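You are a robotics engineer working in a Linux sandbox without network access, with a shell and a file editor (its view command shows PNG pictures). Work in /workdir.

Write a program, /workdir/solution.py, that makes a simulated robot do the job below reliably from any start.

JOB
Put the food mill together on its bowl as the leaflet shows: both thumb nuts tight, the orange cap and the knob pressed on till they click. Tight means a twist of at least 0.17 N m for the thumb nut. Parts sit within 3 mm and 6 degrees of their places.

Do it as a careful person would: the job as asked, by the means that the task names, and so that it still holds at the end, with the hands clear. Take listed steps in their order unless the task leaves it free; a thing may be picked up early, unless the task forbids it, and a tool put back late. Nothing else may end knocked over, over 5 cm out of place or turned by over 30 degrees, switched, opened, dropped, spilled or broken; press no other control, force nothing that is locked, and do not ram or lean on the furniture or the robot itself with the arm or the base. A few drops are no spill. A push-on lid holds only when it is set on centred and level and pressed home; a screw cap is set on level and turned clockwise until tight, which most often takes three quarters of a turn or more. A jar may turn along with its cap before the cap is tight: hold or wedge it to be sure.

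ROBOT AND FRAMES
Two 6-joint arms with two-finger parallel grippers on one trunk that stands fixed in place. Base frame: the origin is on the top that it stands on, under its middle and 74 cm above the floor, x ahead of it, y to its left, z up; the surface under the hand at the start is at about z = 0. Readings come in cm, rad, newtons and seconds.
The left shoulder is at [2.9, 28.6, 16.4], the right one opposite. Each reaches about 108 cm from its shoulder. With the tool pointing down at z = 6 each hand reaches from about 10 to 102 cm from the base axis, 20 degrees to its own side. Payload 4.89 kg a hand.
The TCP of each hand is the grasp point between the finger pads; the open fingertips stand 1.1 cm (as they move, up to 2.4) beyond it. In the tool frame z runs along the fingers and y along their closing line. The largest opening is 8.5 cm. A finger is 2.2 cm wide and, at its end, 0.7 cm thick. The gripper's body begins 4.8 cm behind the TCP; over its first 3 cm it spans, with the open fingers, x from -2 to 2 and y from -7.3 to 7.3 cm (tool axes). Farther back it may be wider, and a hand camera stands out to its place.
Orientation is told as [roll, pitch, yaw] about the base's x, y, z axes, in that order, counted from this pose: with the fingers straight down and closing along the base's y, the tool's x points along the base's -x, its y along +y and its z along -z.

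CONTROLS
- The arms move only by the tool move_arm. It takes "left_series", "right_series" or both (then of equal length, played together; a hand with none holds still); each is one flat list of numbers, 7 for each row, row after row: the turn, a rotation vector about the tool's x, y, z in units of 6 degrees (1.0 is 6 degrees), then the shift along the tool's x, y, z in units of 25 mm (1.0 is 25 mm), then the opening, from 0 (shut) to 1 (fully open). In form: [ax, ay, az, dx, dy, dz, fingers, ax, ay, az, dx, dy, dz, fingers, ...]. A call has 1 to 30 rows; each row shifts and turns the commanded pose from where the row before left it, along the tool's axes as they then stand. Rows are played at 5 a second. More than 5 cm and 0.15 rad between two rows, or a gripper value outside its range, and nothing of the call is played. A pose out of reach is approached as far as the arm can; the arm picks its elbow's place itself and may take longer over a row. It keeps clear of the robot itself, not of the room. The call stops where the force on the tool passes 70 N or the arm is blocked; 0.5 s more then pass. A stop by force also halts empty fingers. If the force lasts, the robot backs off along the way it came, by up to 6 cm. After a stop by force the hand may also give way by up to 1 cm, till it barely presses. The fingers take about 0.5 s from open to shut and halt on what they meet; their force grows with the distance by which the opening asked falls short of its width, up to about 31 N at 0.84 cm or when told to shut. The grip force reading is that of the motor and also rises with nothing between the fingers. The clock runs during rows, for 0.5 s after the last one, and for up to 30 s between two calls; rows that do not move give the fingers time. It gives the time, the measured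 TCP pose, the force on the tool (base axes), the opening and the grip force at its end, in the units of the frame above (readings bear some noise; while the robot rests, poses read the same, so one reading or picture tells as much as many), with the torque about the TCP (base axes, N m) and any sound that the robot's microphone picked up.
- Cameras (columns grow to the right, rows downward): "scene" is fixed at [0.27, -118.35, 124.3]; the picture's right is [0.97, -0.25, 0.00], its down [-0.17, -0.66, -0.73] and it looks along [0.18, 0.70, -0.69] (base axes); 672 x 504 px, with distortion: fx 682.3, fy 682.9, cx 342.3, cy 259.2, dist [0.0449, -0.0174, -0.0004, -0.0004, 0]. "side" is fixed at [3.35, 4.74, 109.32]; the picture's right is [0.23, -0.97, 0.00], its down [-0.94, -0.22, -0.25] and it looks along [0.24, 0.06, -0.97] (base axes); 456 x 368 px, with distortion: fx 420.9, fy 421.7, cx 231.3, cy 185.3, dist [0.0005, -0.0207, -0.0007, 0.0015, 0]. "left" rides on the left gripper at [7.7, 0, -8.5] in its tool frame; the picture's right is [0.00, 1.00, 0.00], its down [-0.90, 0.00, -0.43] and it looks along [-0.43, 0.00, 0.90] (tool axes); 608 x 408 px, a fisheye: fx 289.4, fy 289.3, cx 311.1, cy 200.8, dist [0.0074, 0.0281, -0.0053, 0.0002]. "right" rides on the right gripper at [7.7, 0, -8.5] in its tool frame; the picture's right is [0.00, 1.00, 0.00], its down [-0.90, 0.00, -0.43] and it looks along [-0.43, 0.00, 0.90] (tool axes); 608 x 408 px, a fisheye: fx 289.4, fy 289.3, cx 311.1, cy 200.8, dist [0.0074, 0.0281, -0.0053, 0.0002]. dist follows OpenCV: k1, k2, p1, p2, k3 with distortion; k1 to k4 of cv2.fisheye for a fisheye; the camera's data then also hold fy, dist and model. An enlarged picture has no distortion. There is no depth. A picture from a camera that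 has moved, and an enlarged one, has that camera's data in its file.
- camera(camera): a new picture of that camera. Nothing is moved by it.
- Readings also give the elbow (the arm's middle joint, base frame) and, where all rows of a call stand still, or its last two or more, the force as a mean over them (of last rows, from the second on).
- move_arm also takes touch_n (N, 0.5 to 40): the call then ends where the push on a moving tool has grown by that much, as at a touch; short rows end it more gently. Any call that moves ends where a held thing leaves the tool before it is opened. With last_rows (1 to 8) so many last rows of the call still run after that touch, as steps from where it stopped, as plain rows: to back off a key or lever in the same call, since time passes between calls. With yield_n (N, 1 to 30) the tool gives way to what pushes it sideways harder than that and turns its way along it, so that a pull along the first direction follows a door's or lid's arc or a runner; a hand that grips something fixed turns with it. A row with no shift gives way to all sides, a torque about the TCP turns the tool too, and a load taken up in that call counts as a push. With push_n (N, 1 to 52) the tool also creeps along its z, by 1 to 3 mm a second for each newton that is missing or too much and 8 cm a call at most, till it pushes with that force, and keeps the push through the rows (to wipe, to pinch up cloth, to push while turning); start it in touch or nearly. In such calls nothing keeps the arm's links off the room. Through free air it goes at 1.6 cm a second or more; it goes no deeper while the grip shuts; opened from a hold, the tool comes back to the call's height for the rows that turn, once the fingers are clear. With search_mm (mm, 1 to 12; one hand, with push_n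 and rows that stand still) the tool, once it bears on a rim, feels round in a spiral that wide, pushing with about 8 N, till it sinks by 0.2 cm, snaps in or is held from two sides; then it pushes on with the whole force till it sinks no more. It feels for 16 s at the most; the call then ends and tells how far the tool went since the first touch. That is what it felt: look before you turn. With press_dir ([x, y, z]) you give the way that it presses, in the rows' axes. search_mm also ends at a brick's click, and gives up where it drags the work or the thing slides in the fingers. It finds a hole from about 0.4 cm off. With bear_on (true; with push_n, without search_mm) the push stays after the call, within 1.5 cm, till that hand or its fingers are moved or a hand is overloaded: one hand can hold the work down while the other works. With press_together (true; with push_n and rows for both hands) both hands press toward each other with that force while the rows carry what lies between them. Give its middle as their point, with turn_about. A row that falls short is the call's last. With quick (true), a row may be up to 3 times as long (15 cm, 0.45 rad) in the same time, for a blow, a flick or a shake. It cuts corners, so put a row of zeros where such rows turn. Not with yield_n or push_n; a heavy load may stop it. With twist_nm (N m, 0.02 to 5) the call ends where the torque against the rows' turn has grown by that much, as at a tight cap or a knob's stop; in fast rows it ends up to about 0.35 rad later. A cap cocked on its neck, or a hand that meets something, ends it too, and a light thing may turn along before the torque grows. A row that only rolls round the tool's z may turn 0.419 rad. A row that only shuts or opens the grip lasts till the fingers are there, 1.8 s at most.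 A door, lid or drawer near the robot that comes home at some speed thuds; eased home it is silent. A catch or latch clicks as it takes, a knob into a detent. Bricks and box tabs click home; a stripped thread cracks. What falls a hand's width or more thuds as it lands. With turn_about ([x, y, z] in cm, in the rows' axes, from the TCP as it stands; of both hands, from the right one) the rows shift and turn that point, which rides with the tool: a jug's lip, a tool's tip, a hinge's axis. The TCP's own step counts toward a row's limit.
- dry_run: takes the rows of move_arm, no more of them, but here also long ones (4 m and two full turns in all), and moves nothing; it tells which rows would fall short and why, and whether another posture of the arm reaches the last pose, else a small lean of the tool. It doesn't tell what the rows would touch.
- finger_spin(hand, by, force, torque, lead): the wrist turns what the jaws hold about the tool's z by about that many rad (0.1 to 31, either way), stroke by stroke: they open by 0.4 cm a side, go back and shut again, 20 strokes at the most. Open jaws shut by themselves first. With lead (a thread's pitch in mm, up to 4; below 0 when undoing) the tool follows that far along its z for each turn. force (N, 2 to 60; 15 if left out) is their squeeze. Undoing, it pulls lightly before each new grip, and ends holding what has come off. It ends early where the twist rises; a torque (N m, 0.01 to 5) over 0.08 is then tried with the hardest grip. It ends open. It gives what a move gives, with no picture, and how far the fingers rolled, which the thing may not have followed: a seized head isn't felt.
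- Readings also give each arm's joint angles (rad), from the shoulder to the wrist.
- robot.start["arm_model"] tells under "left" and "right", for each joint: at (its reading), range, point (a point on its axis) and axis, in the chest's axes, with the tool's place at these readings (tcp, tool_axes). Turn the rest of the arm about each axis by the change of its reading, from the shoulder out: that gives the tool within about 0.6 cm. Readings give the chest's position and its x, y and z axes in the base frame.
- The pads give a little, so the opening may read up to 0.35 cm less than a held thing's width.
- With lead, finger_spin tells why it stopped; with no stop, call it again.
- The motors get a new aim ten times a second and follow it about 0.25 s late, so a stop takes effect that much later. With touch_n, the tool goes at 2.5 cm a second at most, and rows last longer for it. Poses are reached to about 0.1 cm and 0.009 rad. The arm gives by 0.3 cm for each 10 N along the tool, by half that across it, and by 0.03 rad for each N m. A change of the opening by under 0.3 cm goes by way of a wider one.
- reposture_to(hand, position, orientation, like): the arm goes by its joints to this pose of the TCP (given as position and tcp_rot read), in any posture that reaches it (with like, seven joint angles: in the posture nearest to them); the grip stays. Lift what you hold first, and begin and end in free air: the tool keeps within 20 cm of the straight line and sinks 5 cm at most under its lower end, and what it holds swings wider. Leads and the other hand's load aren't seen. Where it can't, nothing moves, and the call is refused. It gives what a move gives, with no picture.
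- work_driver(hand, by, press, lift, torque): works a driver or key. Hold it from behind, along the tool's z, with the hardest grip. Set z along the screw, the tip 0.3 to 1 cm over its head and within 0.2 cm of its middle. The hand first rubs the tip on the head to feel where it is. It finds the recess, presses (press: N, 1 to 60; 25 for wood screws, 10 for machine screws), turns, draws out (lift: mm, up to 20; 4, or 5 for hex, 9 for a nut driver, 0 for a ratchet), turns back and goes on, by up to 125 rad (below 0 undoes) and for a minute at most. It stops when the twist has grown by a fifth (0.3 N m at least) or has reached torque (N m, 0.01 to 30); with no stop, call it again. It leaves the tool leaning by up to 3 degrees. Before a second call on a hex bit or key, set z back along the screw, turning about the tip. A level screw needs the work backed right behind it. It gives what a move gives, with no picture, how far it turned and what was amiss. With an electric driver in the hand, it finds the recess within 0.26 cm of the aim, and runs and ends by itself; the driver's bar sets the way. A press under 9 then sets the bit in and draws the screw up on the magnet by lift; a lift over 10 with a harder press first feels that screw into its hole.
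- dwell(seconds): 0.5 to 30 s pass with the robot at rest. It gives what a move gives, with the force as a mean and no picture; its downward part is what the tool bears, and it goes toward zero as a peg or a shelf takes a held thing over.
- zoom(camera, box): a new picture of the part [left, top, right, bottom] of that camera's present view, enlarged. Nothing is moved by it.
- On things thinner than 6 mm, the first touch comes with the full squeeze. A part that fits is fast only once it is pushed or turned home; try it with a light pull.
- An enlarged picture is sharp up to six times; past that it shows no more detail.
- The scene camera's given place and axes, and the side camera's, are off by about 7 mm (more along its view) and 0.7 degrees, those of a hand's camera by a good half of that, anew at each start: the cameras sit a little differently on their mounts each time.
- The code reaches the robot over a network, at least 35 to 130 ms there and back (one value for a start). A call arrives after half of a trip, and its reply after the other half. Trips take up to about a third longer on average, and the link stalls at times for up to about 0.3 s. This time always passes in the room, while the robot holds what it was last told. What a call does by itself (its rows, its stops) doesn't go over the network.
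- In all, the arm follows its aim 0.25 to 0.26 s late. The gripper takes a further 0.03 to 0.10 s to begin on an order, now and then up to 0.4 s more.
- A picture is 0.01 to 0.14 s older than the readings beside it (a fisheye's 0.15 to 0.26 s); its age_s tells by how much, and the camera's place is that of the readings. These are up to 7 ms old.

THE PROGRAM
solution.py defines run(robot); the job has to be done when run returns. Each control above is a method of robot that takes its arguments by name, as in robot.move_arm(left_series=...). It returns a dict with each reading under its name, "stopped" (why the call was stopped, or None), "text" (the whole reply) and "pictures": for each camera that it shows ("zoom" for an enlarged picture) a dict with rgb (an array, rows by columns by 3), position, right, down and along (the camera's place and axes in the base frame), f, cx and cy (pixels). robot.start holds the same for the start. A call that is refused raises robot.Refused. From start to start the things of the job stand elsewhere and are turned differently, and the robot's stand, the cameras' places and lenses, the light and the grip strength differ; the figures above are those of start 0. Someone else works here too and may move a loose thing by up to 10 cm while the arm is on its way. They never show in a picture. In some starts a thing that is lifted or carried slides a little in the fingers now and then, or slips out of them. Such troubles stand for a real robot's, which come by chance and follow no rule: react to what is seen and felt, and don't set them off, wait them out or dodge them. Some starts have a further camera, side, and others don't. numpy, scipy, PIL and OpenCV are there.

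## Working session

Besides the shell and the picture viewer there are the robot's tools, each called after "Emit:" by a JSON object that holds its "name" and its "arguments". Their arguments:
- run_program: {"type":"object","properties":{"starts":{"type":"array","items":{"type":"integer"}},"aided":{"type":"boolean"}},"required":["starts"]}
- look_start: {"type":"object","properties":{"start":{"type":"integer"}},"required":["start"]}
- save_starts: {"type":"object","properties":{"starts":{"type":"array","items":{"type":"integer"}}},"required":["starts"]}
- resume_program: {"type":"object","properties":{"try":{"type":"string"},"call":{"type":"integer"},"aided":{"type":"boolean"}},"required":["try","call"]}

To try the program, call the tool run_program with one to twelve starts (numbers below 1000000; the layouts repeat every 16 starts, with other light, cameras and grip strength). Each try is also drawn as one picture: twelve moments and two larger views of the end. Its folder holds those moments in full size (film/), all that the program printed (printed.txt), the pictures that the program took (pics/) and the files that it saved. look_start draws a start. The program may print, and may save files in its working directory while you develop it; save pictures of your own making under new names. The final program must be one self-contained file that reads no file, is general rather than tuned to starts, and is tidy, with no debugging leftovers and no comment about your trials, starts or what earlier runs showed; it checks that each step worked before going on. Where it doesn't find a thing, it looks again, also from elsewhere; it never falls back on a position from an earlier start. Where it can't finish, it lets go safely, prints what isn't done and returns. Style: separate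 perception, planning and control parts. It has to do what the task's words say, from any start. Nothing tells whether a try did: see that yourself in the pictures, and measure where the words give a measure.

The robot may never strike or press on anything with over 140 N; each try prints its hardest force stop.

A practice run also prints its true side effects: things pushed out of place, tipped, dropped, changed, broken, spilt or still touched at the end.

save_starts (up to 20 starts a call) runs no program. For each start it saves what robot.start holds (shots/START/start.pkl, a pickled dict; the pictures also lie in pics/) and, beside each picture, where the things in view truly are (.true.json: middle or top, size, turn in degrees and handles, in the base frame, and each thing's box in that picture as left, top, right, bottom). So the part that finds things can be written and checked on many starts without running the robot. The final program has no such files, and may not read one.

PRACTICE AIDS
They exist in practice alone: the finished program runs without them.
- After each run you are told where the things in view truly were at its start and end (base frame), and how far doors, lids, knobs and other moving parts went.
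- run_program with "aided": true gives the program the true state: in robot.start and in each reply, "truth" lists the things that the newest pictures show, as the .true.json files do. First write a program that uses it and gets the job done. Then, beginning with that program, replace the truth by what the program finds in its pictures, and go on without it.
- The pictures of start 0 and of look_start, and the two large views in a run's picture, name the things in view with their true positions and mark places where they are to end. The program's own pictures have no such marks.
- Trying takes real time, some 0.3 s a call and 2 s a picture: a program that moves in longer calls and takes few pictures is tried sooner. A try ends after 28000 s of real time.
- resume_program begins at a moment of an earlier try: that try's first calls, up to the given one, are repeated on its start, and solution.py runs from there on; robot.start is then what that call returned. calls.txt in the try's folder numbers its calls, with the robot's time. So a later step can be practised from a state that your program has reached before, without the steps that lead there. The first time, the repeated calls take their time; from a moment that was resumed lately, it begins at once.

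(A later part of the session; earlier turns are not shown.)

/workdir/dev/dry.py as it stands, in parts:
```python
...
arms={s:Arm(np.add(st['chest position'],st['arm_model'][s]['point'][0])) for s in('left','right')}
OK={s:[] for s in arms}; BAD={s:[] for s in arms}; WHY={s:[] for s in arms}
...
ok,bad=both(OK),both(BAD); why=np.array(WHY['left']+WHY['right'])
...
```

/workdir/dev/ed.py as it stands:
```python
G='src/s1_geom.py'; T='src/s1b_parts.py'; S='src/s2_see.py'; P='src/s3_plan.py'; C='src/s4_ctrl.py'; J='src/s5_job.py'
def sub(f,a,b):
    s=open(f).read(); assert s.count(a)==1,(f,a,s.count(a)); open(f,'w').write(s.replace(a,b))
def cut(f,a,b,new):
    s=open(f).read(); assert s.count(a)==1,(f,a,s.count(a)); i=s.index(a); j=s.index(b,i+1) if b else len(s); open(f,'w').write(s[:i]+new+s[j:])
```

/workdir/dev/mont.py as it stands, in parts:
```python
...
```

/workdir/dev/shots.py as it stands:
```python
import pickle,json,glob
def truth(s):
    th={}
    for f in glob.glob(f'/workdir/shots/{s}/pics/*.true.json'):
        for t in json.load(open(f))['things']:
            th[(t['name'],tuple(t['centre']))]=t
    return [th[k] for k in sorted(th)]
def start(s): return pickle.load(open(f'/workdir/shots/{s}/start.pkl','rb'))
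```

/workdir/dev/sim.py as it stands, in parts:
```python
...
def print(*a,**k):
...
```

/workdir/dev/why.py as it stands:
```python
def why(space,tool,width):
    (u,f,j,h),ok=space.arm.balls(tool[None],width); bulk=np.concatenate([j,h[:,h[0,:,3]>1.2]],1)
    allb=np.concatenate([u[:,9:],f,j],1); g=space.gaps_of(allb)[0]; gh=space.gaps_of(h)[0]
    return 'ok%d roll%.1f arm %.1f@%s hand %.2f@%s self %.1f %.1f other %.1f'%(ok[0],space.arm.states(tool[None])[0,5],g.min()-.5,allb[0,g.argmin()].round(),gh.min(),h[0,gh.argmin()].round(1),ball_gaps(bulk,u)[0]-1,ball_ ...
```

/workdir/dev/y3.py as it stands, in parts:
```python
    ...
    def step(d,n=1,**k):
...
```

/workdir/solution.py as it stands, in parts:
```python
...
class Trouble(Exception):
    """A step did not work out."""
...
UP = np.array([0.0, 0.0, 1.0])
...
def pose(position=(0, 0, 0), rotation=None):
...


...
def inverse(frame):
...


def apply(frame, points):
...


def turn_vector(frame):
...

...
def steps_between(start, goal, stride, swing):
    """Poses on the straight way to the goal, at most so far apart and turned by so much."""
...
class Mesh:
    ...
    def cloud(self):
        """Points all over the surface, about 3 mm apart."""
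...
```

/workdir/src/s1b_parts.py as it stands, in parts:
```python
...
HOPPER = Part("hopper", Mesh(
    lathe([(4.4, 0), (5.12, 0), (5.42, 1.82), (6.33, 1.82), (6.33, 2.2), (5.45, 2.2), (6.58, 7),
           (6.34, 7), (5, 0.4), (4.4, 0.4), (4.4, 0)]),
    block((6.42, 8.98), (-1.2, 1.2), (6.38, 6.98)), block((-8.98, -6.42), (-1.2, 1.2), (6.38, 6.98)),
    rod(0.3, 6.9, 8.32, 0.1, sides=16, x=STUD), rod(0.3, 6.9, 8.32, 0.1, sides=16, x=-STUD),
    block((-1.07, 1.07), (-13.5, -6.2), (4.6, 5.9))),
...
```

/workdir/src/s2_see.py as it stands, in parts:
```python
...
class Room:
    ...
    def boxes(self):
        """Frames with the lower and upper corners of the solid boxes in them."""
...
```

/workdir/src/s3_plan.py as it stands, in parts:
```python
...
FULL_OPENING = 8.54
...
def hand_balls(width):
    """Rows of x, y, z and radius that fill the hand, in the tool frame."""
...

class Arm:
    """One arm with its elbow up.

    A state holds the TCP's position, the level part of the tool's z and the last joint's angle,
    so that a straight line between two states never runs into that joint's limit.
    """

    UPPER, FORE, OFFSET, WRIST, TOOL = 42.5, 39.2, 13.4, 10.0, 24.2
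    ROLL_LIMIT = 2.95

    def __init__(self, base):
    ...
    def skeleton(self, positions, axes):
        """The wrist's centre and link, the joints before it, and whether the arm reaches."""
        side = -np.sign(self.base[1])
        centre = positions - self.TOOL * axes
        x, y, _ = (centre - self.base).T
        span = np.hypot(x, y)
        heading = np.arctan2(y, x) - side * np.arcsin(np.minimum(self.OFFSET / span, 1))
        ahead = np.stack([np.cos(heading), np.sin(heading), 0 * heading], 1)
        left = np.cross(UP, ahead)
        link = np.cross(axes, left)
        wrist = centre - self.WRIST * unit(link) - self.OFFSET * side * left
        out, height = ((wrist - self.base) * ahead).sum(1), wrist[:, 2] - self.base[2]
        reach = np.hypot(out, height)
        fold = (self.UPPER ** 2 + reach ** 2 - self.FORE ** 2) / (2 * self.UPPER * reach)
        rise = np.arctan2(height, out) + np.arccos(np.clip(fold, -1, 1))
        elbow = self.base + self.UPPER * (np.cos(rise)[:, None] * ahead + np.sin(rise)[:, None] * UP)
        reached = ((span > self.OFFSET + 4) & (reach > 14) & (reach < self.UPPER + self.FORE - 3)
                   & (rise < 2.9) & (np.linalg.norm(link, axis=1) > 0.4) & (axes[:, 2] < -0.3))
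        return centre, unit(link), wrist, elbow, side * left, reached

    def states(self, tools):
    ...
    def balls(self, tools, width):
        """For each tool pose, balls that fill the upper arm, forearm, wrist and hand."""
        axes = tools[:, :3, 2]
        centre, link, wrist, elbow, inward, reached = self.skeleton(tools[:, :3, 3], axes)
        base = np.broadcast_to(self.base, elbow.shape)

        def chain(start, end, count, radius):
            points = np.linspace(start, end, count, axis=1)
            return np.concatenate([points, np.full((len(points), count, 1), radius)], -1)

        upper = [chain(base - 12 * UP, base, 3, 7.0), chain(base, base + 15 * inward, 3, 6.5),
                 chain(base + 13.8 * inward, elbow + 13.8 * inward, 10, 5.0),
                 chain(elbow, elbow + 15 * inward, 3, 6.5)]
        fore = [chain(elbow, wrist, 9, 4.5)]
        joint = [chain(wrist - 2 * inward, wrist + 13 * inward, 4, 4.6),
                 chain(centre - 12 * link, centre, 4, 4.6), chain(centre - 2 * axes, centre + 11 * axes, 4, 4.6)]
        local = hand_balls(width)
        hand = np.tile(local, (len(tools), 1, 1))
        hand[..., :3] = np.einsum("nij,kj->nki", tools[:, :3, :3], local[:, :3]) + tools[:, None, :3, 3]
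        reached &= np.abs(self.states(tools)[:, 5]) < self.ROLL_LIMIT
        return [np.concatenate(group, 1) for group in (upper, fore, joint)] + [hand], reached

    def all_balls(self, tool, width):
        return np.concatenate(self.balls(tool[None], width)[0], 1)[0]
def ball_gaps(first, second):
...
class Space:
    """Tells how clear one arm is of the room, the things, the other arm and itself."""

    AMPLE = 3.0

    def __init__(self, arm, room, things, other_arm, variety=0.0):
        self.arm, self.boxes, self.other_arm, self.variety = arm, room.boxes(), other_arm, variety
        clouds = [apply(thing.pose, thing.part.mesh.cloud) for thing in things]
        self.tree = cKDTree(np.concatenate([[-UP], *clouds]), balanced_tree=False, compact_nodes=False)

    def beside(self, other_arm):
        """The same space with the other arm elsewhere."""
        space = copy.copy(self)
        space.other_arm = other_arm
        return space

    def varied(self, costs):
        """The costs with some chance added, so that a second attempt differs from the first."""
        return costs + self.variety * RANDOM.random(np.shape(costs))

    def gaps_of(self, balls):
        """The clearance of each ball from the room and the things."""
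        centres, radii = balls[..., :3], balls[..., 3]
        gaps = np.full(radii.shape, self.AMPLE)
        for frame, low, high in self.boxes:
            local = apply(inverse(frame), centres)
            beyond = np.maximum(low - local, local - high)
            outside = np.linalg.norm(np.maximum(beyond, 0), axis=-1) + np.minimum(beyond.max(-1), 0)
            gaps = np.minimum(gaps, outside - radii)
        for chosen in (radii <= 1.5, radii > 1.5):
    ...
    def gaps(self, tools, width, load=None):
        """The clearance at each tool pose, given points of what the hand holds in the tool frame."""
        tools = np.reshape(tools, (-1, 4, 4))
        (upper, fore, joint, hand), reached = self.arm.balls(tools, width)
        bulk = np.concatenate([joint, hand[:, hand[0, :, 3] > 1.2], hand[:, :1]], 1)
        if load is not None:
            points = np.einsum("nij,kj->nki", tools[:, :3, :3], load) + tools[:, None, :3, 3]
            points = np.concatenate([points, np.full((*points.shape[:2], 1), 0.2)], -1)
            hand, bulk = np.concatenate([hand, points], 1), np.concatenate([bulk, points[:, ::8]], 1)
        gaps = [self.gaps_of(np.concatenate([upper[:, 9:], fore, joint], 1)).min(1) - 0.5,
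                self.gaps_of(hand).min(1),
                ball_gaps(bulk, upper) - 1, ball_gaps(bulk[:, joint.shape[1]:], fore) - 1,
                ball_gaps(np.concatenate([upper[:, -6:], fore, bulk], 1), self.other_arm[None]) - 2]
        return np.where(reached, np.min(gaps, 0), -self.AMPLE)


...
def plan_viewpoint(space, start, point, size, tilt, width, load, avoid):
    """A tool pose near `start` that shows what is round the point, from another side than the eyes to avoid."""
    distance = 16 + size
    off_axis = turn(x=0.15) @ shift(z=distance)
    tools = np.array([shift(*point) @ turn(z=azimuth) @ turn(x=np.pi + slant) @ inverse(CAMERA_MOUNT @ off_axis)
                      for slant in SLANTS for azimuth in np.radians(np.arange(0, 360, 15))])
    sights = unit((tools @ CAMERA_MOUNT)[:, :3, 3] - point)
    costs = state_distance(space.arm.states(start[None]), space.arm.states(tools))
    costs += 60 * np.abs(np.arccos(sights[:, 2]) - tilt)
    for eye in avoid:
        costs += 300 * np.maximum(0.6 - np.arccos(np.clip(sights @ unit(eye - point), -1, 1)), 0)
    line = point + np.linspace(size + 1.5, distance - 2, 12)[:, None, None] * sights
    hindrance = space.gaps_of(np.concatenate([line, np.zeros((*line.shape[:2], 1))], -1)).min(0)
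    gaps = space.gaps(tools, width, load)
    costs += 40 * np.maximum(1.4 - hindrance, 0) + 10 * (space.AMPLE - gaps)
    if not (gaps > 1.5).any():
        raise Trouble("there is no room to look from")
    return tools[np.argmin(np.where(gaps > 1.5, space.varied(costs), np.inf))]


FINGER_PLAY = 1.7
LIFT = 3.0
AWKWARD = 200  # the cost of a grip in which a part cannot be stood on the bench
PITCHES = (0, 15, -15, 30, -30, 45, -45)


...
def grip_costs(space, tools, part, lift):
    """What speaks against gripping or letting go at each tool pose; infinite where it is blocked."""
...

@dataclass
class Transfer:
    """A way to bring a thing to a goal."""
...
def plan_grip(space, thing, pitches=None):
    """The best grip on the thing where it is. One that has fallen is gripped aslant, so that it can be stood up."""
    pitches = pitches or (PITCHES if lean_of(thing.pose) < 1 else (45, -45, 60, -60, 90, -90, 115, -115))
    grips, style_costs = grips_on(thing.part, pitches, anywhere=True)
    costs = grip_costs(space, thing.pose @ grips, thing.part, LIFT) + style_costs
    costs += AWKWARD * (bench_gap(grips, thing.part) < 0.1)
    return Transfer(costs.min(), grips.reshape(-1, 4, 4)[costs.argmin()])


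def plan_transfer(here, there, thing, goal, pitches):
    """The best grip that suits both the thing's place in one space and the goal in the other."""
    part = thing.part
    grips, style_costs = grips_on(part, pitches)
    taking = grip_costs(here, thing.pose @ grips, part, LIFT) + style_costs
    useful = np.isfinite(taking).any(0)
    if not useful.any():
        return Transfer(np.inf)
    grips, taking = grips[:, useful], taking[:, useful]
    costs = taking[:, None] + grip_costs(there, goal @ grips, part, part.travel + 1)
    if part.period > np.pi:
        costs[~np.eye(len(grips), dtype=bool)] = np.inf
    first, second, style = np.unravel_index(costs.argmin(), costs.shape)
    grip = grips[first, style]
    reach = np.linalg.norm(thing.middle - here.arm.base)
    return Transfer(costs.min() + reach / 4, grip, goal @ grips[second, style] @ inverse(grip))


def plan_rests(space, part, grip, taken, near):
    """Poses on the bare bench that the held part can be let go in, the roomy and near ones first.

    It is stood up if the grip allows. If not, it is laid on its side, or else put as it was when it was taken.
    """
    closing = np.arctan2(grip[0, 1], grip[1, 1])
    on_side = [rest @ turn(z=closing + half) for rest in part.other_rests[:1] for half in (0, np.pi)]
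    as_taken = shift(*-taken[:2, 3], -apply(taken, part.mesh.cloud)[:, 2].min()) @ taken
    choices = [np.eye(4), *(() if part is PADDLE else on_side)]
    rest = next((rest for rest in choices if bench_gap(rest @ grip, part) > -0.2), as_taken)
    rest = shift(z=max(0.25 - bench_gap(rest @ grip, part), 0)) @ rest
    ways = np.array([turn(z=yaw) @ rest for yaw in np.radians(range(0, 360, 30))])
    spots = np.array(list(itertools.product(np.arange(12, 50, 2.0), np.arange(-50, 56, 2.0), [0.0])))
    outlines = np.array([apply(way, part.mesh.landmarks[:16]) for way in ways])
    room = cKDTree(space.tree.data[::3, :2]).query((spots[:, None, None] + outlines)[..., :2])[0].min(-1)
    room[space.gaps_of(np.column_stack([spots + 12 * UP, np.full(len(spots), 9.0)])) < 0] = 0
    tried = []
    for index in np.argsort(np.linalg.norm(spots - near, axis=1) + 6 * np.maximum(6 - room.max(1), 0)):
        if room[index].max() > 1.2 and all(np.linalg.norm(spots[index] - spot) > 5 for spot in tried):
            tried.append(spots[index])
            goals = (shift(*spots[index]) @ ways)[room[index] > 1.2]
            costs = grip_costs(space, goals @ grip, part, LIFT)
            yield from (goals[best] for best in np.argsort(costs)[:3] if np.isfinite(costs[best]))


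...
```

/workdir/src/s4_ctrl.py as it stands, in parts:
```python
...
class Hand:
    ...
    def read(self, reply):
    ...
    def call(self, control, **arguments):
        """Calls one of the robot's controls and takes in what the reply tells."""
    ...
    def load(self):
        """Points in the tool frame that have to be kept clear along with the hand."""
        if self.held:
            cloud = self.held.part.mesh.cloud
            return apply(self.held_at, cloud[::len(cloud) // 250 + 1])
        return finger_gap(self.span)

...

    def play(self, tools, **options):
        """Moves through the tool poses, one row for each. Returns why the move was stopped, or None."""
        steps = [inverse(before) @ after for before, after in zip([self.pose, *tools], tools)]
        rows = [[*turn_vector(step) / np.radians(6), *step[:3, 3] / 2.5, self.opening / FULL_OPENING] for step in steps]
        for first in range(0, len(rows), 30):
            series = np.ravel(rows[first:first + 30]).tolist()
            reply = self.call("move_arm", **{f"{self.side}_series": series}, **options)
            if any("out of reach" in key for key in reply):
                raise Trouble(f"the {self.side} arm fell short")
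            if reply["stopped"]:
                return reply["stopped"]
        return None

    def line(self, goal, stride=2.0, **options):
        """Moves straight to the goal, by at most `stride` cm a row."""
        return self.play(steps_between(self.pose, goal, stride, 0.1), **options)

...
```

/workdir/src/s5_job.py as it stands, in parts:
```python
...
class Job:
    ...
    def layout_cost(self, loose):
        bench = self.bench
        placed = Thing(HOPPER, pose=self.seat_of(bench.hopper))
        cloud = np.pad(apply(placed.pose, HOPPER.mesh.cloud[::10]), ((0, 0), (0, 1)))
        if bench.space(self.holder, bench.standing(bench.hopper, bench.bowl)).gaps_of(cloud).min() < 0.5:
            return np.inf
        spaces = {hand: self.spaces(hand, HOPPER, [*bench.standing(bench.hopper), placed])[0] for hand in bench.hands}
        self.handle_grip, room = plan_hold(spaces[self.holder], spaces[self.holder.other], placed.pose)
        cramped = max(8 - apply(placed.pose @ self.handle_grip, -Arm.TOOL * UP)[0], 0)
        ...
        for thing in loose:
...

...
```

```bash
cd /workdir; export OMP_NUM_THREADS=1; cat > dev/q.py <<'E'
__name__='x'
exec(open('/workdir/dev/dry.py').read())
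print(len(why), len(ok['reach']), np.unique(why,return_counts=True))
def grp(f,A,B): return np.min([f[a+'-'+b] for a in A for b in B if a+'-'+b in f],0)
UPB=['ped','sh','up','elb']
for mj,mh,mf,sp in [(1,1,1,4),(1,2,1,4),(1,3,1,4),(1,3,2,5),(1,4,2,5),(2,4,2,5),(1,5,2,5),(2,5,3,5.5)]:
    def feas(f): return (grp(f,['w1','w2','w3'],UPB)>mj)&(grp(f,['fing','body','cam','back'],UPB)>mh)&(grp(f,['fing','body','cam','back'],['fore'])>mf)&(f['reach']>1.2)&(f['span']>sp)&(f['trunk1']>.5)&(f['trunk2']>.5)&(f['link']>4)&(f['rise']>3)
    print(mj,mh,mf,sp,'bad left',feas(bad).sum(),'ok kept',feas(ok).sum())
mj,mh,mf,sp=1,3,1,4
for i in np.flatnonzero(feas(bad)): print(why[i],[(k,round(float(bad[k][i]),1)) for k in sorted(bad,key=lambda k:bad[k][i])[:5]])
for k in ok:
    if '-' in k and (bad[k]<6).sum()>5:
        print(k,'ok pct',np.percentile(ok[k],[0,.3,1,3]).round(1))
E
python3 dev/q.py
```

```text
702 3448 (array(["can't", 'would'], dtype='<U5'), array([ 28, 674]))
1 1 1 4 bad left 154 ok kept 1455
1 2 1 4 bad left 66 ok kept 1252
1 3 1 4 bad left 20 ok kept 967
1 3 2 5 bad left 18 ok kept 784
1 4 2 5 bad left 7 ok kept 586
2 4 2 5 bad left 7 ok kept 586
1 5 2 5 bad left 7 ok kept 444
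2 5 3 5.5 bad left 0 ok kept 369
would [('fing-sh', 3.3), ('fing-up', 4.6), ('body-sh', 6.9), ('back-sh', 7.0), ('fing-ped', 7.2)]
would [('trunk1', 2.1), ('fing-fore', 2.7), ('trunk2', 2.7), ('w3-fore', 3.3), ('body-fore', 3.6)]
would [('trunk2', 0.6), ('fing-sh', 3.6), ('fing-up', 4.8), ('fing-ped', 7.3), ('cam-sh', 7.5)]
would [('fing-sh', 3.0), ('fing-up', 4.5), ('cam-sh', 7.3), ('w3-fore', 7.7), ('cam-ped', 7.9)]
would [('fing-fore', 2.1), ('w3-fore', 3.0), ('body-fore', 3.2), ('cam-fore', 4.5), ('link', 5.0)]
would [('fing-sh', 3.3), ('fing-up', 4.6), ('fing-ped', 7.4), ('w3-fore', 7.7), ('cam-sh', 8.2)]
would [('fing-sh', 3.2), ('fing-up', 4.9), ('trunk2', 5.2), ('w3-fore', 7.5), ('rise', 7.8)]
would [('fing-fore', 2.1), ('w3-fore', 3.1), ('body-fore', 3.4), ('link', 5.2), ('back-fore', 5.5)]
would [('fing-fore', 1.9), ('w3-fore', 2.9), ('body-fore', 3.2), ('cam-fore', 4.9), ('link', 4.9)]
would [('fing-sh', 3.2), ('fing-up', 4.4), ('fing-ped', 6.9), ('body-sh', 7.4), ('w3-fore', 7.5)]
would [('trunk2', 2.4), ('fing-sh', 3.4), ('fing-up', 5.0), ('cam-fore', 6.5), ('fing-ped', 6.8)]
would [('fing-sh', 3.5), ('trunk2', 3.5), ('fing-up', 5.0), ('cam-sh', 6.9), ('body-sh', 7.3)]
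would [('fing-sh', 3.1), ('fing-up', 4.4), ('fing-ped', 6.8), ('w3-fore', 7.6), ('body-sh', 7.7)]
would [('fing-sh', 3.4), ('fing-up', 4.8), ('span', 4.9), ('rise', 6.0), ('cam-ped', 7.5)]
would [('fing-sh', 3.0), ('fing-up', 4.3), ('fing-ped', 5.1), ('back-sh', 5.4), ('body-sh', 5.8)]
would [('fing-sh', 3.0), ('fing-up', 4.2), ('fing-ped', 6.9), ('rise', 7.6), ('w3-fore', 7.7)]
would [('fing-fore', 2.8), ('w3-fore', 3.4), ('body-fore', 3.8), ('reach', 4.5), ('cam-fore', 4.9)]
would [('trunk2', 1.5), ('fing-fore', 2.4), ('w3-fore', 3.3), ('body-fore', 3.6), ('link', 5.5)]
would [('fing-fore', 2.2), ('w3-fore', 3.0), ('trunk2', 3.1), ('body-fore', 3.2), ('back-fore', 4.0)]
would [('fing-fore', 2.5), ('trunk2', 3.3), ('w3-fore', 3.3), ('body-fore', 3.7), ('back-fore', 5.2)]
w1-ped ok pct [3.3 3.7 4.1 5.9]
w1-sh ok pct [3.7 4.1 4.5 6.3]
w1-up ok pct [4.1 4.4 4.8 6.5]
w2-sh ok pct [1.8 2.3 2.9 5.2]
w2-up ok pct [2.2 2.5 3.  4.9]
w3-sh ok pct [3.2 4.8 5.8 6.7]
w3-fore ok pct [2.5 2.7 3.  3.4]
fing-ped ok pct [0.3 1.5 2.  2.9]
fing-sh ok pct [-0.4  0.3  0.7  1.1]
fing-up ok pct [0.7 1.7 2.  2.7]
fing-fore ok pct [2.1 2.7 3.8 5.3]
body-ped ok pct [4.2 5.4 6.  7.2]
body-sh ok pct [2.1 3.2 3.8 4.8]
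body-up ok pct [4.2 5.  5.7 6.7]
body-fore ok pct [2.7 2.9 3.3 3.7]
cam-ped ok pct [0.2 1.6 2.7 5. ]
cam-sh ok pct [-1.5 -0.5  0.   1.2]
cam-up ok pct [0.7 1.6 2.  2.9]
cam-fore ok pct [-3.4 -3.  -2.6 -1.8]
back-sh ok pct [-1.   2.4  5.1  8.3]
back-up ok pct [1.1 3.9 6.5 9.9]
back-fore ok pct [-0.3  0.3  1.2  6.6]
```

```bash
cd /workdir; export OMP_NUM_THREADS=1; cat > dev/q.py <<'E'
__name__='x'
exec(open('/workdir/dev/dry.py').read())
def grp(f,A,B): return np.min([f[a+'-'+b] for a in A for b in B if a+'-'+b in f],0)
UPB=['ped','sh','up','elb']
def extra(X,z):
    out=[]
    for s in arms:
        tools=np.array(X[s]); (up,fore,joint,hand),_=arms[s].balls(tools,4.0)
        b=np.concatenate([tools[:,:3,3]+z*tools[:,:3,2],np.zeros((len(tools),1))],1)[:,None]
        out.append(np.stack([ball_gaps(b,up),ball_gaps(b,fore)],1))
    return np.concatenate(out)
for z in (0,-1.5,-3):
  eo,eb=extra(OK,z),extra(BAD,z)
  for r,rf in ((5,4),(5.5,4.5),(6,5),(6.5,5.5),(7,6),(7.5,6.5),(8,7)):
    def feas(f,e): return (grp(f,['w1','w2','w3','fing','body','cam','back'],UPB)>1)&(grp(f,['fing','body','cam','back'],['fore'])>1)&(f['reach']>1.2)&(f['span']>4)&(f['trunk1']>.5)&(f['trunk2']>.5)&(f['link']>4)&(f['rise']>3)&(e[:,0]>r)&(e[:,1]>rf)
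    print(z,r,rf,'bad left',feas(bad,eb).sum(),'ok kept',feas(ok,eo).sum())
E
python3 dev/q.py
```

```text
0 5 4 bad left 83 ok kept 1250
0 5.5 4.5 bad left 55 ok kept 1136
0 6 5 bad left 39 ok kept 1025
0 6.5 5.5 bad left 27 ok kept 923
0 7 6 bad left 21 ok kept 822
0 7.5 6.5 bad left 15 ok kept 738
0 8 7 bad left 13 ok kept 668
-1.5 5 4 bad left 138 ok kept 1415
-1.5 5.5 4.5 bad left 111 ok kept 1353
-1.5 6 5 bad left 79 ok kept 1265
-1.5 6.5 5.5 bad left 46 ok kept 1137
-1.5 7 6 bad left 32 ok kept 1011
-1.5 7.5 6.5 bad left 19 ok kept 897
-1.5 8 7 bad left 15 ok kept 799
-3 5 4 bad left 149 ok kept 1446
-3 5.5 4.5 bad left 146 ok kept 1431
-3 6 5 bad left 137 ok kept 1410
-3 6.5 5.5 bad left 115 ok kept 1370
-3 7 6 bad left 75 ok kept 1283
-3 7.5 6.5 bad left 46 ok kept 1143
-3 8 7 bad left 26 ok kept 1019
```

```bash
cd /workdir; export OMP_NUM_THREADS=1; cat > dev/q.py <<'E'
__name__='x'
exec(open('/workdir/dev/dry.py').read())
def grp(f,A,B): return np.min([f[a+'-'+b] for a in A for b in B if a+'-'+b in f],0)
UPB=['ped','sh','up','elb']
for mt,mb in ((3,1),(3.5,1),(3.5,3),(3.5,4),(4,1),(4,4),(4.5,1),(5,1)):
    def feas(f): return (grp(f,['w1','w2','w3','cam','back'],UPB)>1)&(grp(f,['body'],UPB)>mb)&(grp(f,['fing'],UPB+['fore'])>mt)&(grp(f,['body','cam','back'],['fore'])>1)&(f['reach']>1.2)&(f['span']>4)&(f['trunk1']>.5)&(f['trunk2']>.5)&(f['link']>4)&(f['rise']>3)
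    print(mt,mb,'bad left',feas(bad).sum(),'ok kept',feas(ok).sum())
mt,mb=3.5,1
for i in np.flatnonzero(feas(bad)): print(why[i],[(k,round(float(bad[k][i]),1)) for k in sorted(bad,key=lambda k:bad[k][i])[:5]])
E
python3 dev/q.py
```

```text
3 1 bad left 12 ok kept 1009
3.5 1 bad left 2 ok kept 873
3.5 3 bad left 2 ok kept 873
3.5 4 bad left 2 ok kept 873
4 1 bad left 0 ok kept 769
4 4 bad left 0 ok kept 769
4.5 1 bad left 0 ok kept 683
5 1 bad left 0 ok kept 595
would [('trunk2', 0.6), ('fing-sh', 3.6), ('fing-up', 4.8), ('fing-ped', 7.3), ('cam-sh', 7.5)]
would [('fing-sh', 3.5), ('trunk2', 3.5), ('fing-up', 5.0), ('cam-sh', 6.9), ('body-sh', 7.3)]
```

```bash
cd /workdir; export OMP_NUM_THREADS=1; cat > dev/q.py <<'E'
import pickle,glob
for d in sorted(glob.glob('/workdir/runs/030_start*')):
    lg=pickle.load(open(d+'/log.pkl','rb')); n=0
    for i,(name,k,r) in enumerate(lg):
        ks=[x for x in r if 'out of reach' in x]
        if ks and n<4:
            n+=1; print(d[-2:],i,name,len(list(k.values())[0])//7,r['stopped'],ks,str(r[ks[0]])[:260])
E
python3 dev/q.py
```

```text
49 491 move_arm 1 None ['right hand out of reach, approached as far as the arm can'] row 1 (row 1: the arm would meet the robot's body; short by 1.2 cm and 0.0 rad)
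49 530 move_arm 3 None ['right hand out of reach, approached as far as the arm can'] row 3 (row 3: the arm would meet the robot's body; short by 0.5 cm and 0.0 rad)
49 569 move_arm 3 None ['right hand out of reach, approached as far as the arm can'] row 3 (row 3: the arm would meet the robot's body; short by 0.4 cm and 0.0 rad)
51 688 move_arm 12 None ['left hand out of reach, approached as far as the arm can'] row 8 (row 8: the arm would meet the robot's body; short by 0.3 cm and 0.0 rad)
51 690 move_arm 12 None ['left hand out of reach, approached as far as the arm can'] row 8 (row 8: the arm would meet the robot's body; short by 0.3 cm and 0.0 rad)
51 692 move_arm 12 None ['left hand out of reach, approached as far as the arm can'] row 12 (row 12: the arm would meet the robot's body; short by 0.3 cm and 0.0 rad)
51 695 move_arm 11 None ['left hand out of reach, approached as far as the arm can'] row 6 (row 6: the arm would meet the robot's body; short by 0.3 cm and 0.0 rad)
52 384 move_arm 12 None ['right hand out of reach, approached as far as the arm can'] row 11 (row 11: the arm would meet the robot's body; short by 0.3 cm and 0.0 rad)
52 387 move_arm 12 None ['right hand out of reach, approached as far as the arm can'] row 12 (row 12: the arm would meet the robot's body; short by 0.3 cm and 0.0 rad)
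52 390 move_arm 12 None ['right hand out of reach, approached as far as the arm can'] row 9 (row 9: the arm would meet the robot's body; short by 0.3 cm and 0.0 rad)
55 265 move_arm 16 None ['left hand out of reach, approached as far as the arm can'] row 15 (row 15: the arm would meet the robot's body; short by 0.3 cm and 0.017 rad)
55 267 move_arm 3 None ['left hand out of reach, approached as far as the arm can'] row 1 (row 1: the arm would meet the robot's body; short by 1.3 cm and 0.0 rad)
55 269 move_arm 3 None ['left hand out of reach, approached as far as the arm can'] row 1 (row 1: the arm would meet the robot's body; short by 1.7 cm and 0.0 rad)
55 271 move_arm 3 None ['left hand out of reach, approached as far as the arm can'] row 1 (row 1: the arm would meet the robot's body; short by 1.6 cm and 0.0 rad)
56 67 move_arm 3 None ['left hand out of reach, approached as far as the arm can'] row 3 (row 3: the arm would meet the robot's body; short by 0.9 cm and 0.0 rad)
57 137 move_arm 1 None ['left hand out of reach, approached as far as the arm can'] row 1 (row 1: the arm would meet the robot's body; short by 0.5 cm and 0.0 rad)
58 410 move_arm 1 None ['right hand out of reach, approached as far as the arm can'] row 1 (row 1: the arm would meet the robot's body; short by 1.3 cm and 0.0 rad)
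58 449 move_arm 1 None ['right hand out of reach, approached as far as the arm can'] row 1 (row 1: the arm would meet the robot's body; short by 0.6 cm and 0.0 rad)
58 488 move_arm 1 None ['right hand out of reach, approached as far as the arm can'] row 1 (row 1: the arm would meet the robot's body; short by 1.2 cm and 0.0 rad)
```

```bash
cd /workdir; cat dev/lib.py dev/ctx.py; grep -h "glance(" runs/030_start*/trace.txt | grep -c False;  grep -H "glance(" runs/030_start*/trace.txt | grep -E "False|bowl" | cut -c10-190
```

```text
import glob,sys,pickle,time
sys.path.insert(0,'/workdir/dev')
for f in sorted(glob.glob('/workdir/src/s*.py')): exec(compile(open(f).read(),f,'exec'))
np.set_printoptions(precision=3,suppress=True,linewidth=160)
from mont import mont
import shots
def oldload(f,side='left',mount=None):
    p=pickle.load(open('/workdir/runs/'+f+'.pkl','rb'))
    Rt=Rotation.from_matrix(np.c_[p['right'],p['down'],p['along']]).as_matrix()@CAMERA_MOUNT[:3,:3].T
    return View(p,pose(p['tcp'],Rt),CAMERA_MOUNT if mount is None else mount)
def draw(mesh,frame,view,im=None,col=(0,0,255)):
    if im is None: im=np.clip(view.rgb[:,:,::-1]*1.2,0,255).astype(np.uint8).copy()
    o=Outline(mesh,frame,view)
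    for u in o.pixels(frame): cv2.circle(im,(int(round(u[0]*8)),int(round(u[1]*8))),8,col,-1,cv2.LINE_AA,3)
    return im
def show(T): return '['+' '.join('%.3f'%x for x in T[:3,3])+'] lean(%.1f %.1f) yaw %.1f'%(*np.degrees(T[:2,2]),np.degrees(yaw_of(T)))
def err(T): return 'd[%.3f %.3f %.3f] r[%.2f %.2f %.2f]'%(*T[:3,3],*np.degrees(turn_vector(T)))
NAMES={'puree bowl':BOWL,'mill hopper':HOPPER,'sieve disc':SIEVE,'mill paddle':PADDLE,'spacer sleeve':SLEEVE,'bridge bar':BRIDGE,'thumb nut':NUT,'mill crank':CRANK,'shaft cap':CAP,'crank knob':KNOB,'hopper tray':LARGE_TRAY,'crank tray':SMALL_TRAY}
def tpose(t):
    part=NAMES[t['name']]; c=list(t['centre'])
    if 'tray' in t['name']: return upright([c[0],c[1],0],np.radians(t['yaw']))
    return upright(c,np.radians(t['yaw']))@turn(y=np.radians(t['tilt']) if part is CRANK else 0)@shift(*-part.mesh.middle)
def truths(s): return [(NAMES[t['name']],tpose(t)) for t in shots.truth(s%16) if t['name'] in NAMES]
def unpack(r):
    r=dict(r)
    if r.get('pictures'): r['pictures']={k:dict(p,rgb=cv2.imread(p['rgb'])[:,:,::-1] if isinstance(p['rgb'],str) else cv2.imdecode(p['rgb'],1)) for k,p in r['pictures'].items()}
    return r
def loadlog(d):
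    log=pickle.load(open(d+'/log.pkl','rb')); files=sorted(glob.glob(d+'/pics/*zoom*.png'),key=lambda f:int(f.split('/')[-1].split('_')[0]))
    for n,k,r in log:
        for name,p in (r.get('pictures') or {}).items():
            if p['rgb'] is None: p['rgb']=files.pop(0) if name=='zoom' else d+'/pics/000_%s.png'%name
    return log
class Replay:
    class Refused(Exception): pass
    def __init__(s,log): s.start=unpack(log[0][2])
    def zoom(s,**k): return unpack(s.reply)
def logviews(d,mounts=None):
    """[(call, side, view)] of a run"""
    log=loadlog(d); rb=Replay(log); hands={s:Hand(rb,s,[]) for s in('left','right')}; out=[]; hands['left'].other,hands['right'].other=hands['right'],hands['left']
    for i,(n,k,r) in enumerate(log):
        if 'time' in r:
            for h in hands.values(): h.read(r)
        if n=='zoom':
            h=hands[k['camera']]; rb.reply=r
            if mounts: h.optics.mount=mounts[h.side]
            v=h.look((30,0,0),5,pause=0); v.side=h.side
            out.append((i,h.side,v))
    return out
SURVEYS=sorted(glob.glob('/workdir/runs/02[34]_*'),key=lambda d:int(d.split('start')[1]))

def survey(d,cal=True):
    s=int(d.split('start')[1]); M=pickle.load(open('/workdir/dev/mounts.pkl','rb'))
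    vs=[v for _,_,v in logviews(d,M[s] if cal else None)[:9 if '023' in d else 12]]
    for side in('left','right'):
        own=[v for v in vs if v.side==side]; own[0].optics.balance(own)
    return s,vs
COL={'wood':(40,90,140),'cream':(150,230,240),'green':(0,200,0),'orange':(0,120,255),'blue':(160,80,0),'grey':(220,220,220),'black':(255,0,255)}
def tintim(v,op=None):
    im=np.zeros_like(v.rgb)
    for k,c in COL.items(): im[v.tints[k]]=c
    if op is not None: im[~op]//=3
    return im
exec(open('/workdir/dev/lib.py').read()); exec(open('/workdir/dev/why.py').read())
import re as _re, os
class Ctx:
    """State of a logged run, from its trace and truth."""
    def __init__(s,run,start):
        s.d=glob.glob('/workdir/runs/%03d_start%d'%(run,start))[0]; s.log=loadlog(s.d); s.trace=open(s.d+'/trace.txt').read(); s.start=start
        s.rb=Replay(s.log); s.job=Job(s.rb); s.b=b=s.job.bench
        for side,v in _re.findall(r'calibrate\((\w+),\.\) -> None (d\[.*?\] r\[.*?\])',s.trace):
            x=list(map(float,_re.findall(r'-?\d+\.\d+',v))); getattr(b,side).optics.mount=CAMERA_MOUNT@shift(*x[:3])@turn(*np.radians(x[3:]))
        s.zooms=[i for i,(n,k,r) in enumerate(s.log) if n=='zoom']
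        ov=[s.view(i) for i in s.zooms[:10]]
        for h in b.hands: h.optics.balance([v for v in ov if v.optics is h.optics])
        b.room.measure(ov); b.room.clutter=0; b.room.right=-46
    def at(s,i):
        r=next(r for n,k,r in s.log[i::-1] if 'time' in r)
        for h in s.b.hands: h.read(r); h.opening=h.width
        return r
    def view(s,i):
        s.at(i); n,k,r=s.log[i]; s.rb.reply=r; return getattr(s.b,k['camera']).look((30,0,0),5,pause=0)
    def views(s,a,b): return [s.view(i) for i in s.zooms if a<=i<=b]
    def truth(s,i):
        tr={}
        for n,k,r in s.log[:i+1]:
            for name in {t['name'] for t in r.get('truth') or []}: 
                new=[t for t in r['truth'] if t['name']==name]
                if name=='thumb nut' and len(new)==1 and len(tr.get(name,[]))==2:
                    old=tr[name]; new.append(max(old,key=lambda t:np.linalg.norm(np.subtract(t['centre'],new[0]['centre']))))
                tr[name]=new
        return tr
    def place(s,i):
        tr=s.truth(i); s.at(i)
        for t in s.b.things+s.b.trays:
            ps=[tpose(x) for n,xs in tr.items() if NAMES.get(n) is t.part for x in xs]
            t.pose=ps[-1 if t is s.b.things[7] else 0] if ps else None
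        s.b.hopper.seated=s.b.hopper.pose[2,3]>4
    def lines(s,pat): return [(int(l.split()[0][1:]),l) for l in s.trace.splitlines() if l.startswith('#') and _re.search(pat,l)]
def save(ims,name,cols=4,size=400):
    ims=[cv2.resize(np.ascontiguousarray(im),(size,size),interpolation=cv2.INTER_AREA) for im in ims]; ims+=[ims[0]*0]*(-len(ims)%cols)
    cv2.imwrite('/workdir/v/'+name+'.png',np.vstack([np.hstack(ims[i:i+cols]) for i in range(0,len(ims),cols)]))
4
start48/trace.txt:#75 t137 glance(left,.) -> True bowl [27.48 8.84 0.00] lean(-0.0 0.0) yaw 0.0 err[-0.02 -0.05 0.00] dyaw 0.0 tilt 0.0 sc0.71
start49/trace.txt:#76 t137 glance(left,.) -> True bowl [22.76 7.05 0.00] lean(-0.0 -0.0) yaw -0.0 err[-0.04 -0.05 0.00] dyaw 0.0 tilt 0.0 sc0.75
start50/trace.txt:#76 t143 glance(left,.) -> True bowl [30.51 14.90 0.00] lean(-0.0 -0.0) yaw -0.0 err[0.01 -0.00 0.00] dyaw -0.0 tilt 0.0 sc0.77
start51/trace.txt:#77 t144 glance(left,.) -> True bowl [27.56 8.02 0.00] lean(0.0 -0.0) yaw -0.0 err[0.06 0.02 0.00] dyaw -0.0 tilt 0.0 sc0.77
start51/trace.txt:#547 t1128 glance(left,.) -> False hopper [27.68 8.12 5.20] lean(0.0 0.0) yaw 157.1 err[0.73 -1.70 -2.14] dyaw -14.9 tilt 2.0 sc0.67
start51/trace.txt:#680 t1364 glance(left,.) -> False hopper [27.68 8.12 5.20] lean(0.0 0.0) yaw 157.1 err[-15.57 7.30 5.16] dyaw 76.1 tilt 0.0 sc0.29
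start52/trace.txt:#76 t146 glance(left,.) -> True bowl [22.67 10.06 0.00] lean(-0.0 0.0) yaw -0.0 err[-0.03 -0.04 0.00] dyaw 0.0 tilt 0.0 sc0.81
start53/trace.txt:#75 t140 glance(left,.) -> True bowl [22.35 6.44 -0.00] lean(-0.0 -0.0) yaw -0.0 err[-0.05 0.04 -0.00] dyaw 0.0 tilt 0.0 sc0.80
start54/trace.txt:#74 t144 glance(left,.) -> True bowl [37.82 5.49 0.00] lean(0.0 -0.0) yaw 0.0 err[0.02 -0.11 0.00] dyaw 0.0 tilt 0.0 sc0.70
start55/trace.txt:#76 t133 glance(left,.) -> True bowl [26.95 4.24 -0.00] lean(0.0 0.0) yaw -0.0 err[-0.05 -0.06 -0.00] dyaw -0.0 tilt 0.0 sc0.77
start56/trace.txt:#115 t235 glance(left,.) -> True bowl [28.67 13.73 0.00] lean(0.0 -0.0) yaw 0.0 err[-0.03 0.03 0.00] dyaw -0.0 tilt 0.0 sc0.70
start56/trace.txt:#222 t421 glance(right,.) -> False hopper [28.75 13.78 5.20] lean(0.0 0.0) yaw -20.2 err[0.05 -0.77 -0.04] dyaw -4.2 tilt 0.0 sc0.66
start56/trace.txt:#587 t1302 glance(right,.) -> False hopper [28.48 14.64 5.38] lean(2.3 -0.2) yaw -14.9 err[0.16 -1.21 -1.44] dyaw -3.9 tilt 10.0 sc0.63
start57/trace.txt:#76 t157 glance(left,.) -> True bowl [26.40 9.96 0.00] lean(-0.0 0.0) yaw -0.0 err[0.20 0.36 0.00] dyaw 0.0 tilt 0.0 sc0.76
start58/trace.txt:#76 t143 glance(left,.) -> True bowl [23.68 8.39 0.00] lean(0.0 -0.0) yaw -0.0 err[-0.02 -0.01 0.00] dyaw 0.0 tilt 0.0 sc0.80
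start59/trace.txt:#75 t143 glance(left,.) -> True bowl [24.46 3.06 0.00] lean(0.0 0.0) yaw -0.0 err[-0.04 -0.04 0.00] dyaw -0.0 tilt 0.0 sc0.72
```

```bash
cd /workdir; cp -r src /tmp/src_030; cat > /tmp/e.py <<'E'
exec(open('/workdir/dev/ed.py').read())
# ---- 1 arm model
sub(P,"(reach > 14)","(reach > 16.2)")
sub(P,'''class Arm:
    """One arm with its elbow up.
''','''def carried(tools, balls):
    """For each tool pose, where these balls of the tool frame are."""
    moved = np.tile(np.asarray(balls, float), (len(tools), 1, 1))
    moved[..., :3] = np.einsum("nij,nkj->nki", tools[:, :3, :3], moved[..., :3]) + tools[:, None, :3, 3]
    return moved


def as_balls(points, radius):
    return np.concatenate([points, np.full((*np.shape(points)[:-1], 1), radius)], -1)


class Arm:
    """One arm with its elbow up.
''')
sub(P,'''            points = np.linspace(start, end, count, axis=1)
            return np.concatenate([points, np.full((len(points), count, 1), radius)], -1)
''','''            return as_balls(np.linspace(start, end, count, axis=1), radius)
''')
sub(P,'''        local = hand_balls(width)
        hand = np.tile(local, (len(tools), 1, 1))
        hand[..., :3] = np.einsum("nij,kj->nki", tools[:, :3, :3], local[:, :3]) + tools[:, None, :3, 3]
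        reached &= np.abs(self.states(tools)[:, 5]) < self.ROLL_LIMIT
        return [np.concatenate(group, 1) for group in (upper, fore, joint)] + [hand], reached
''','''        reached &= np.abs(self.states(tools)[:, 5]) < self.ROLL_LIMIT
        groups = [np.concatenate(group, 1) for group in (upper, fore, joint)]
        return [*groups, carried(tools, hand_balls(width))], reached
''')
cut(P,'''    AMPLE = 3.0
''','''    def varied(self''','''    AMPLE = 3.0
    FINGER_ZONE = [(0, y, z, 3.4) for y in (-2.4, 2.4) for z in (1.5, -2.5)]  # which the robot keeps clear of itself

    def __init__(self, arm, room, things, other_arm, variety=0.0):
        self.arm, self.room, self.things, self.other_arm, self.variety = arm, room, things, other_arm, variety
        self.boxes = room.boxes()
        clouds = [apply(thing.pose, thing.part.mesh.cloud) for thing in things]
        self.tree = cKDTree(np.concatenate([[-UP], *clouds]), balanced_tree=False, compact_nodes=False)

    def beside(self, other_arm):
        """The same space with the other arm elsewhere."""
        space = copy.copy(self)
        space.other_arm = other_arm
        return space

    def without(self, thing):
        return Space(self.arm, self.room, [other for other in self.things if other is not thing], self.other_arm)

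''')
sub(P,'''        if load is not None:
            points = np.einsum("nij,kj->nki", tools[:, :3, :3], load) + tools[:, None, :3, 3]
            points = np.concatenate([points, np.full((*points.shape[:2], 1), 0.2)], -1)
            hand, bulk = np.concatenate([hand, points], 1), np.concatenate([bulk, points[:, ::8]], 1)
        gaps = [self.gaps_of(np.concatenate([upper[:, 9:], fore, joint], 1)).min(1) - 0.5,
                self.gaps_of(hand).min(1),
                ball_gaps(bulk, upper) - 1, ball_gaps(bulk[:, joint.shape[1]:], fore) - 1,
''','''        if load is not None:
            points = carried(tools, as_balls(load, 0.2))
            hand, bulk = np.concatenate([hand, points], 1), np.concatenate([bulk, points[:, ::8]], 1)
        wide = np.concatenate([bulk, carried(tools, self.FINGER_ZONE)], 1)
        gaps = [self.gaps_of(np.concatenate([upper[:, 9:], fore, joint], 1)).min(1) - 0.5,
                self.gaps_of(hand).min(1),
                ball_gaps(wide, upper) - 1, ball_gaps(wide[:, joint.shape[1]:], fore) - 1,
''')
sub(P,"space.gaps_of(np.concatenate([line, np.zeros((*line.shape[:2], 1))], -1)).min(0)","space.gaps_of(as_balls(line, 0)).min(0)")
sub(P,"space.gaps_of(np.column_stack([spots + 12 * UP, np.full(len(spots), 9.0)]))","space.gaps_of(as_balls(spots + 12 * UP, 9))")
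sub(J,"np.pad(apply(placed.pose, HOPPER.mesh.cloud[::10]), ((0, 0), (0, 1)))","as_balls(apply(placed.pose, HOPPER.mesh.cloud[::10]), 0)")
# ---- 4 closing sweep
sub(P,'''@dataclass
class Transfer:''','''def taking_costs(space, thing, grips):
    """The same for taking the thing by these grips, where the closing fingers must not catch anything else."""
    tools = thing.pose @ grips
    costs = grip_costs(space, tools, thing.part, LIFT)
    free = np.isfinite(costs)
    if free.any():
        around = space.without(thing)
        gaps = np.min([around.gaps_of(carried(tools[free], hand_balls(thing.part.width + play))).min(1)
                       for play in (0, FINGER_PLAY)], 0)
        costs[free] += np.where(gaps > 0.05, 80 * np.maximum(0.35 - gaps, 0), np.inf)
    return costs


@dataclass
class Transfer:''')
sub(P,"    costs = grip_costs(space, thing.pose @ grips, thing.part, LIFT) + style_costs\n","    costs = taking_costs(space, thing, grips) + style_costs\n")
sub(P,"    taking = grip_costs(here, thing.pose @ grips, part, LIFT) + style_costs\n","    taking = taking_costs(here, thing, grips) + style_costs\n")
sub(P,"grip_costs(there, goal @ grips, part, part.travel + 1)","grip_costs(there, goal @ grips, part, part.travel + HOVER)")
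sub(P,"LIFT = 3.0\n","LIFT = 3.0\nSAG = 2.0  # how far a carried thing may slide down unseen\nHOVER = SAG + 1.4\n")
# ---- control
sub(C,'''            return apply(self.held_at, cloud[::len(cloud) // 250 + 1])
''','''            points = apply(self.held_at, cloud[::len(cloud) // 200 + 1])
            return np.concatenate([points, points[::2] - SAG * self.pose[2, :3]])
''')
cut(C,'''    def play(self''','''    def line(self''','''    def send(self, tools, **options):
        """One call that moves through the tool poses, with a row for each."""
        steps = [inverse(before) @ after for before, after in zip([self.pose, *tools], tools)]
        rows = [[*turn_vector(step) / np.radians(6), *step[:3, 3] / 2.5, self.opening / FULL_OPENING] for step in steps]
        return self.call("move_arm", **{f"{self.side}_series": np.ravel(rows).tolist()}, **options)

    def play(self, tools, **options):
        """Moves through the tool poses. Returns why the move was stopped, or None.

        Where the arm falls short, it goes back a little the way it came.
        """
        way = [self.pose, *tools]
        for first in range(0, len(tools), 30):
            reply = self.send(tools[first:first + 30], **options)
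            if any("out of reach" in key for key in reply):
                reached = np.argmin(np.abs(way - self.pose).sum((1, 2)))
                self.send(steps_between(self.pose, way[max(reached - 2, 0)], 2.0, 0.1))
                raise Trouble(f"the {self.side} arm fell short")
            if reply["stopped"]:
                return reply["stopped"]
        return None

''')
E
python3 /tmp/e.py; grep -n "replace(" src/*.py
```

```text
src/s5_job.py:466:            moved = replace(thing, pose=frame)
```

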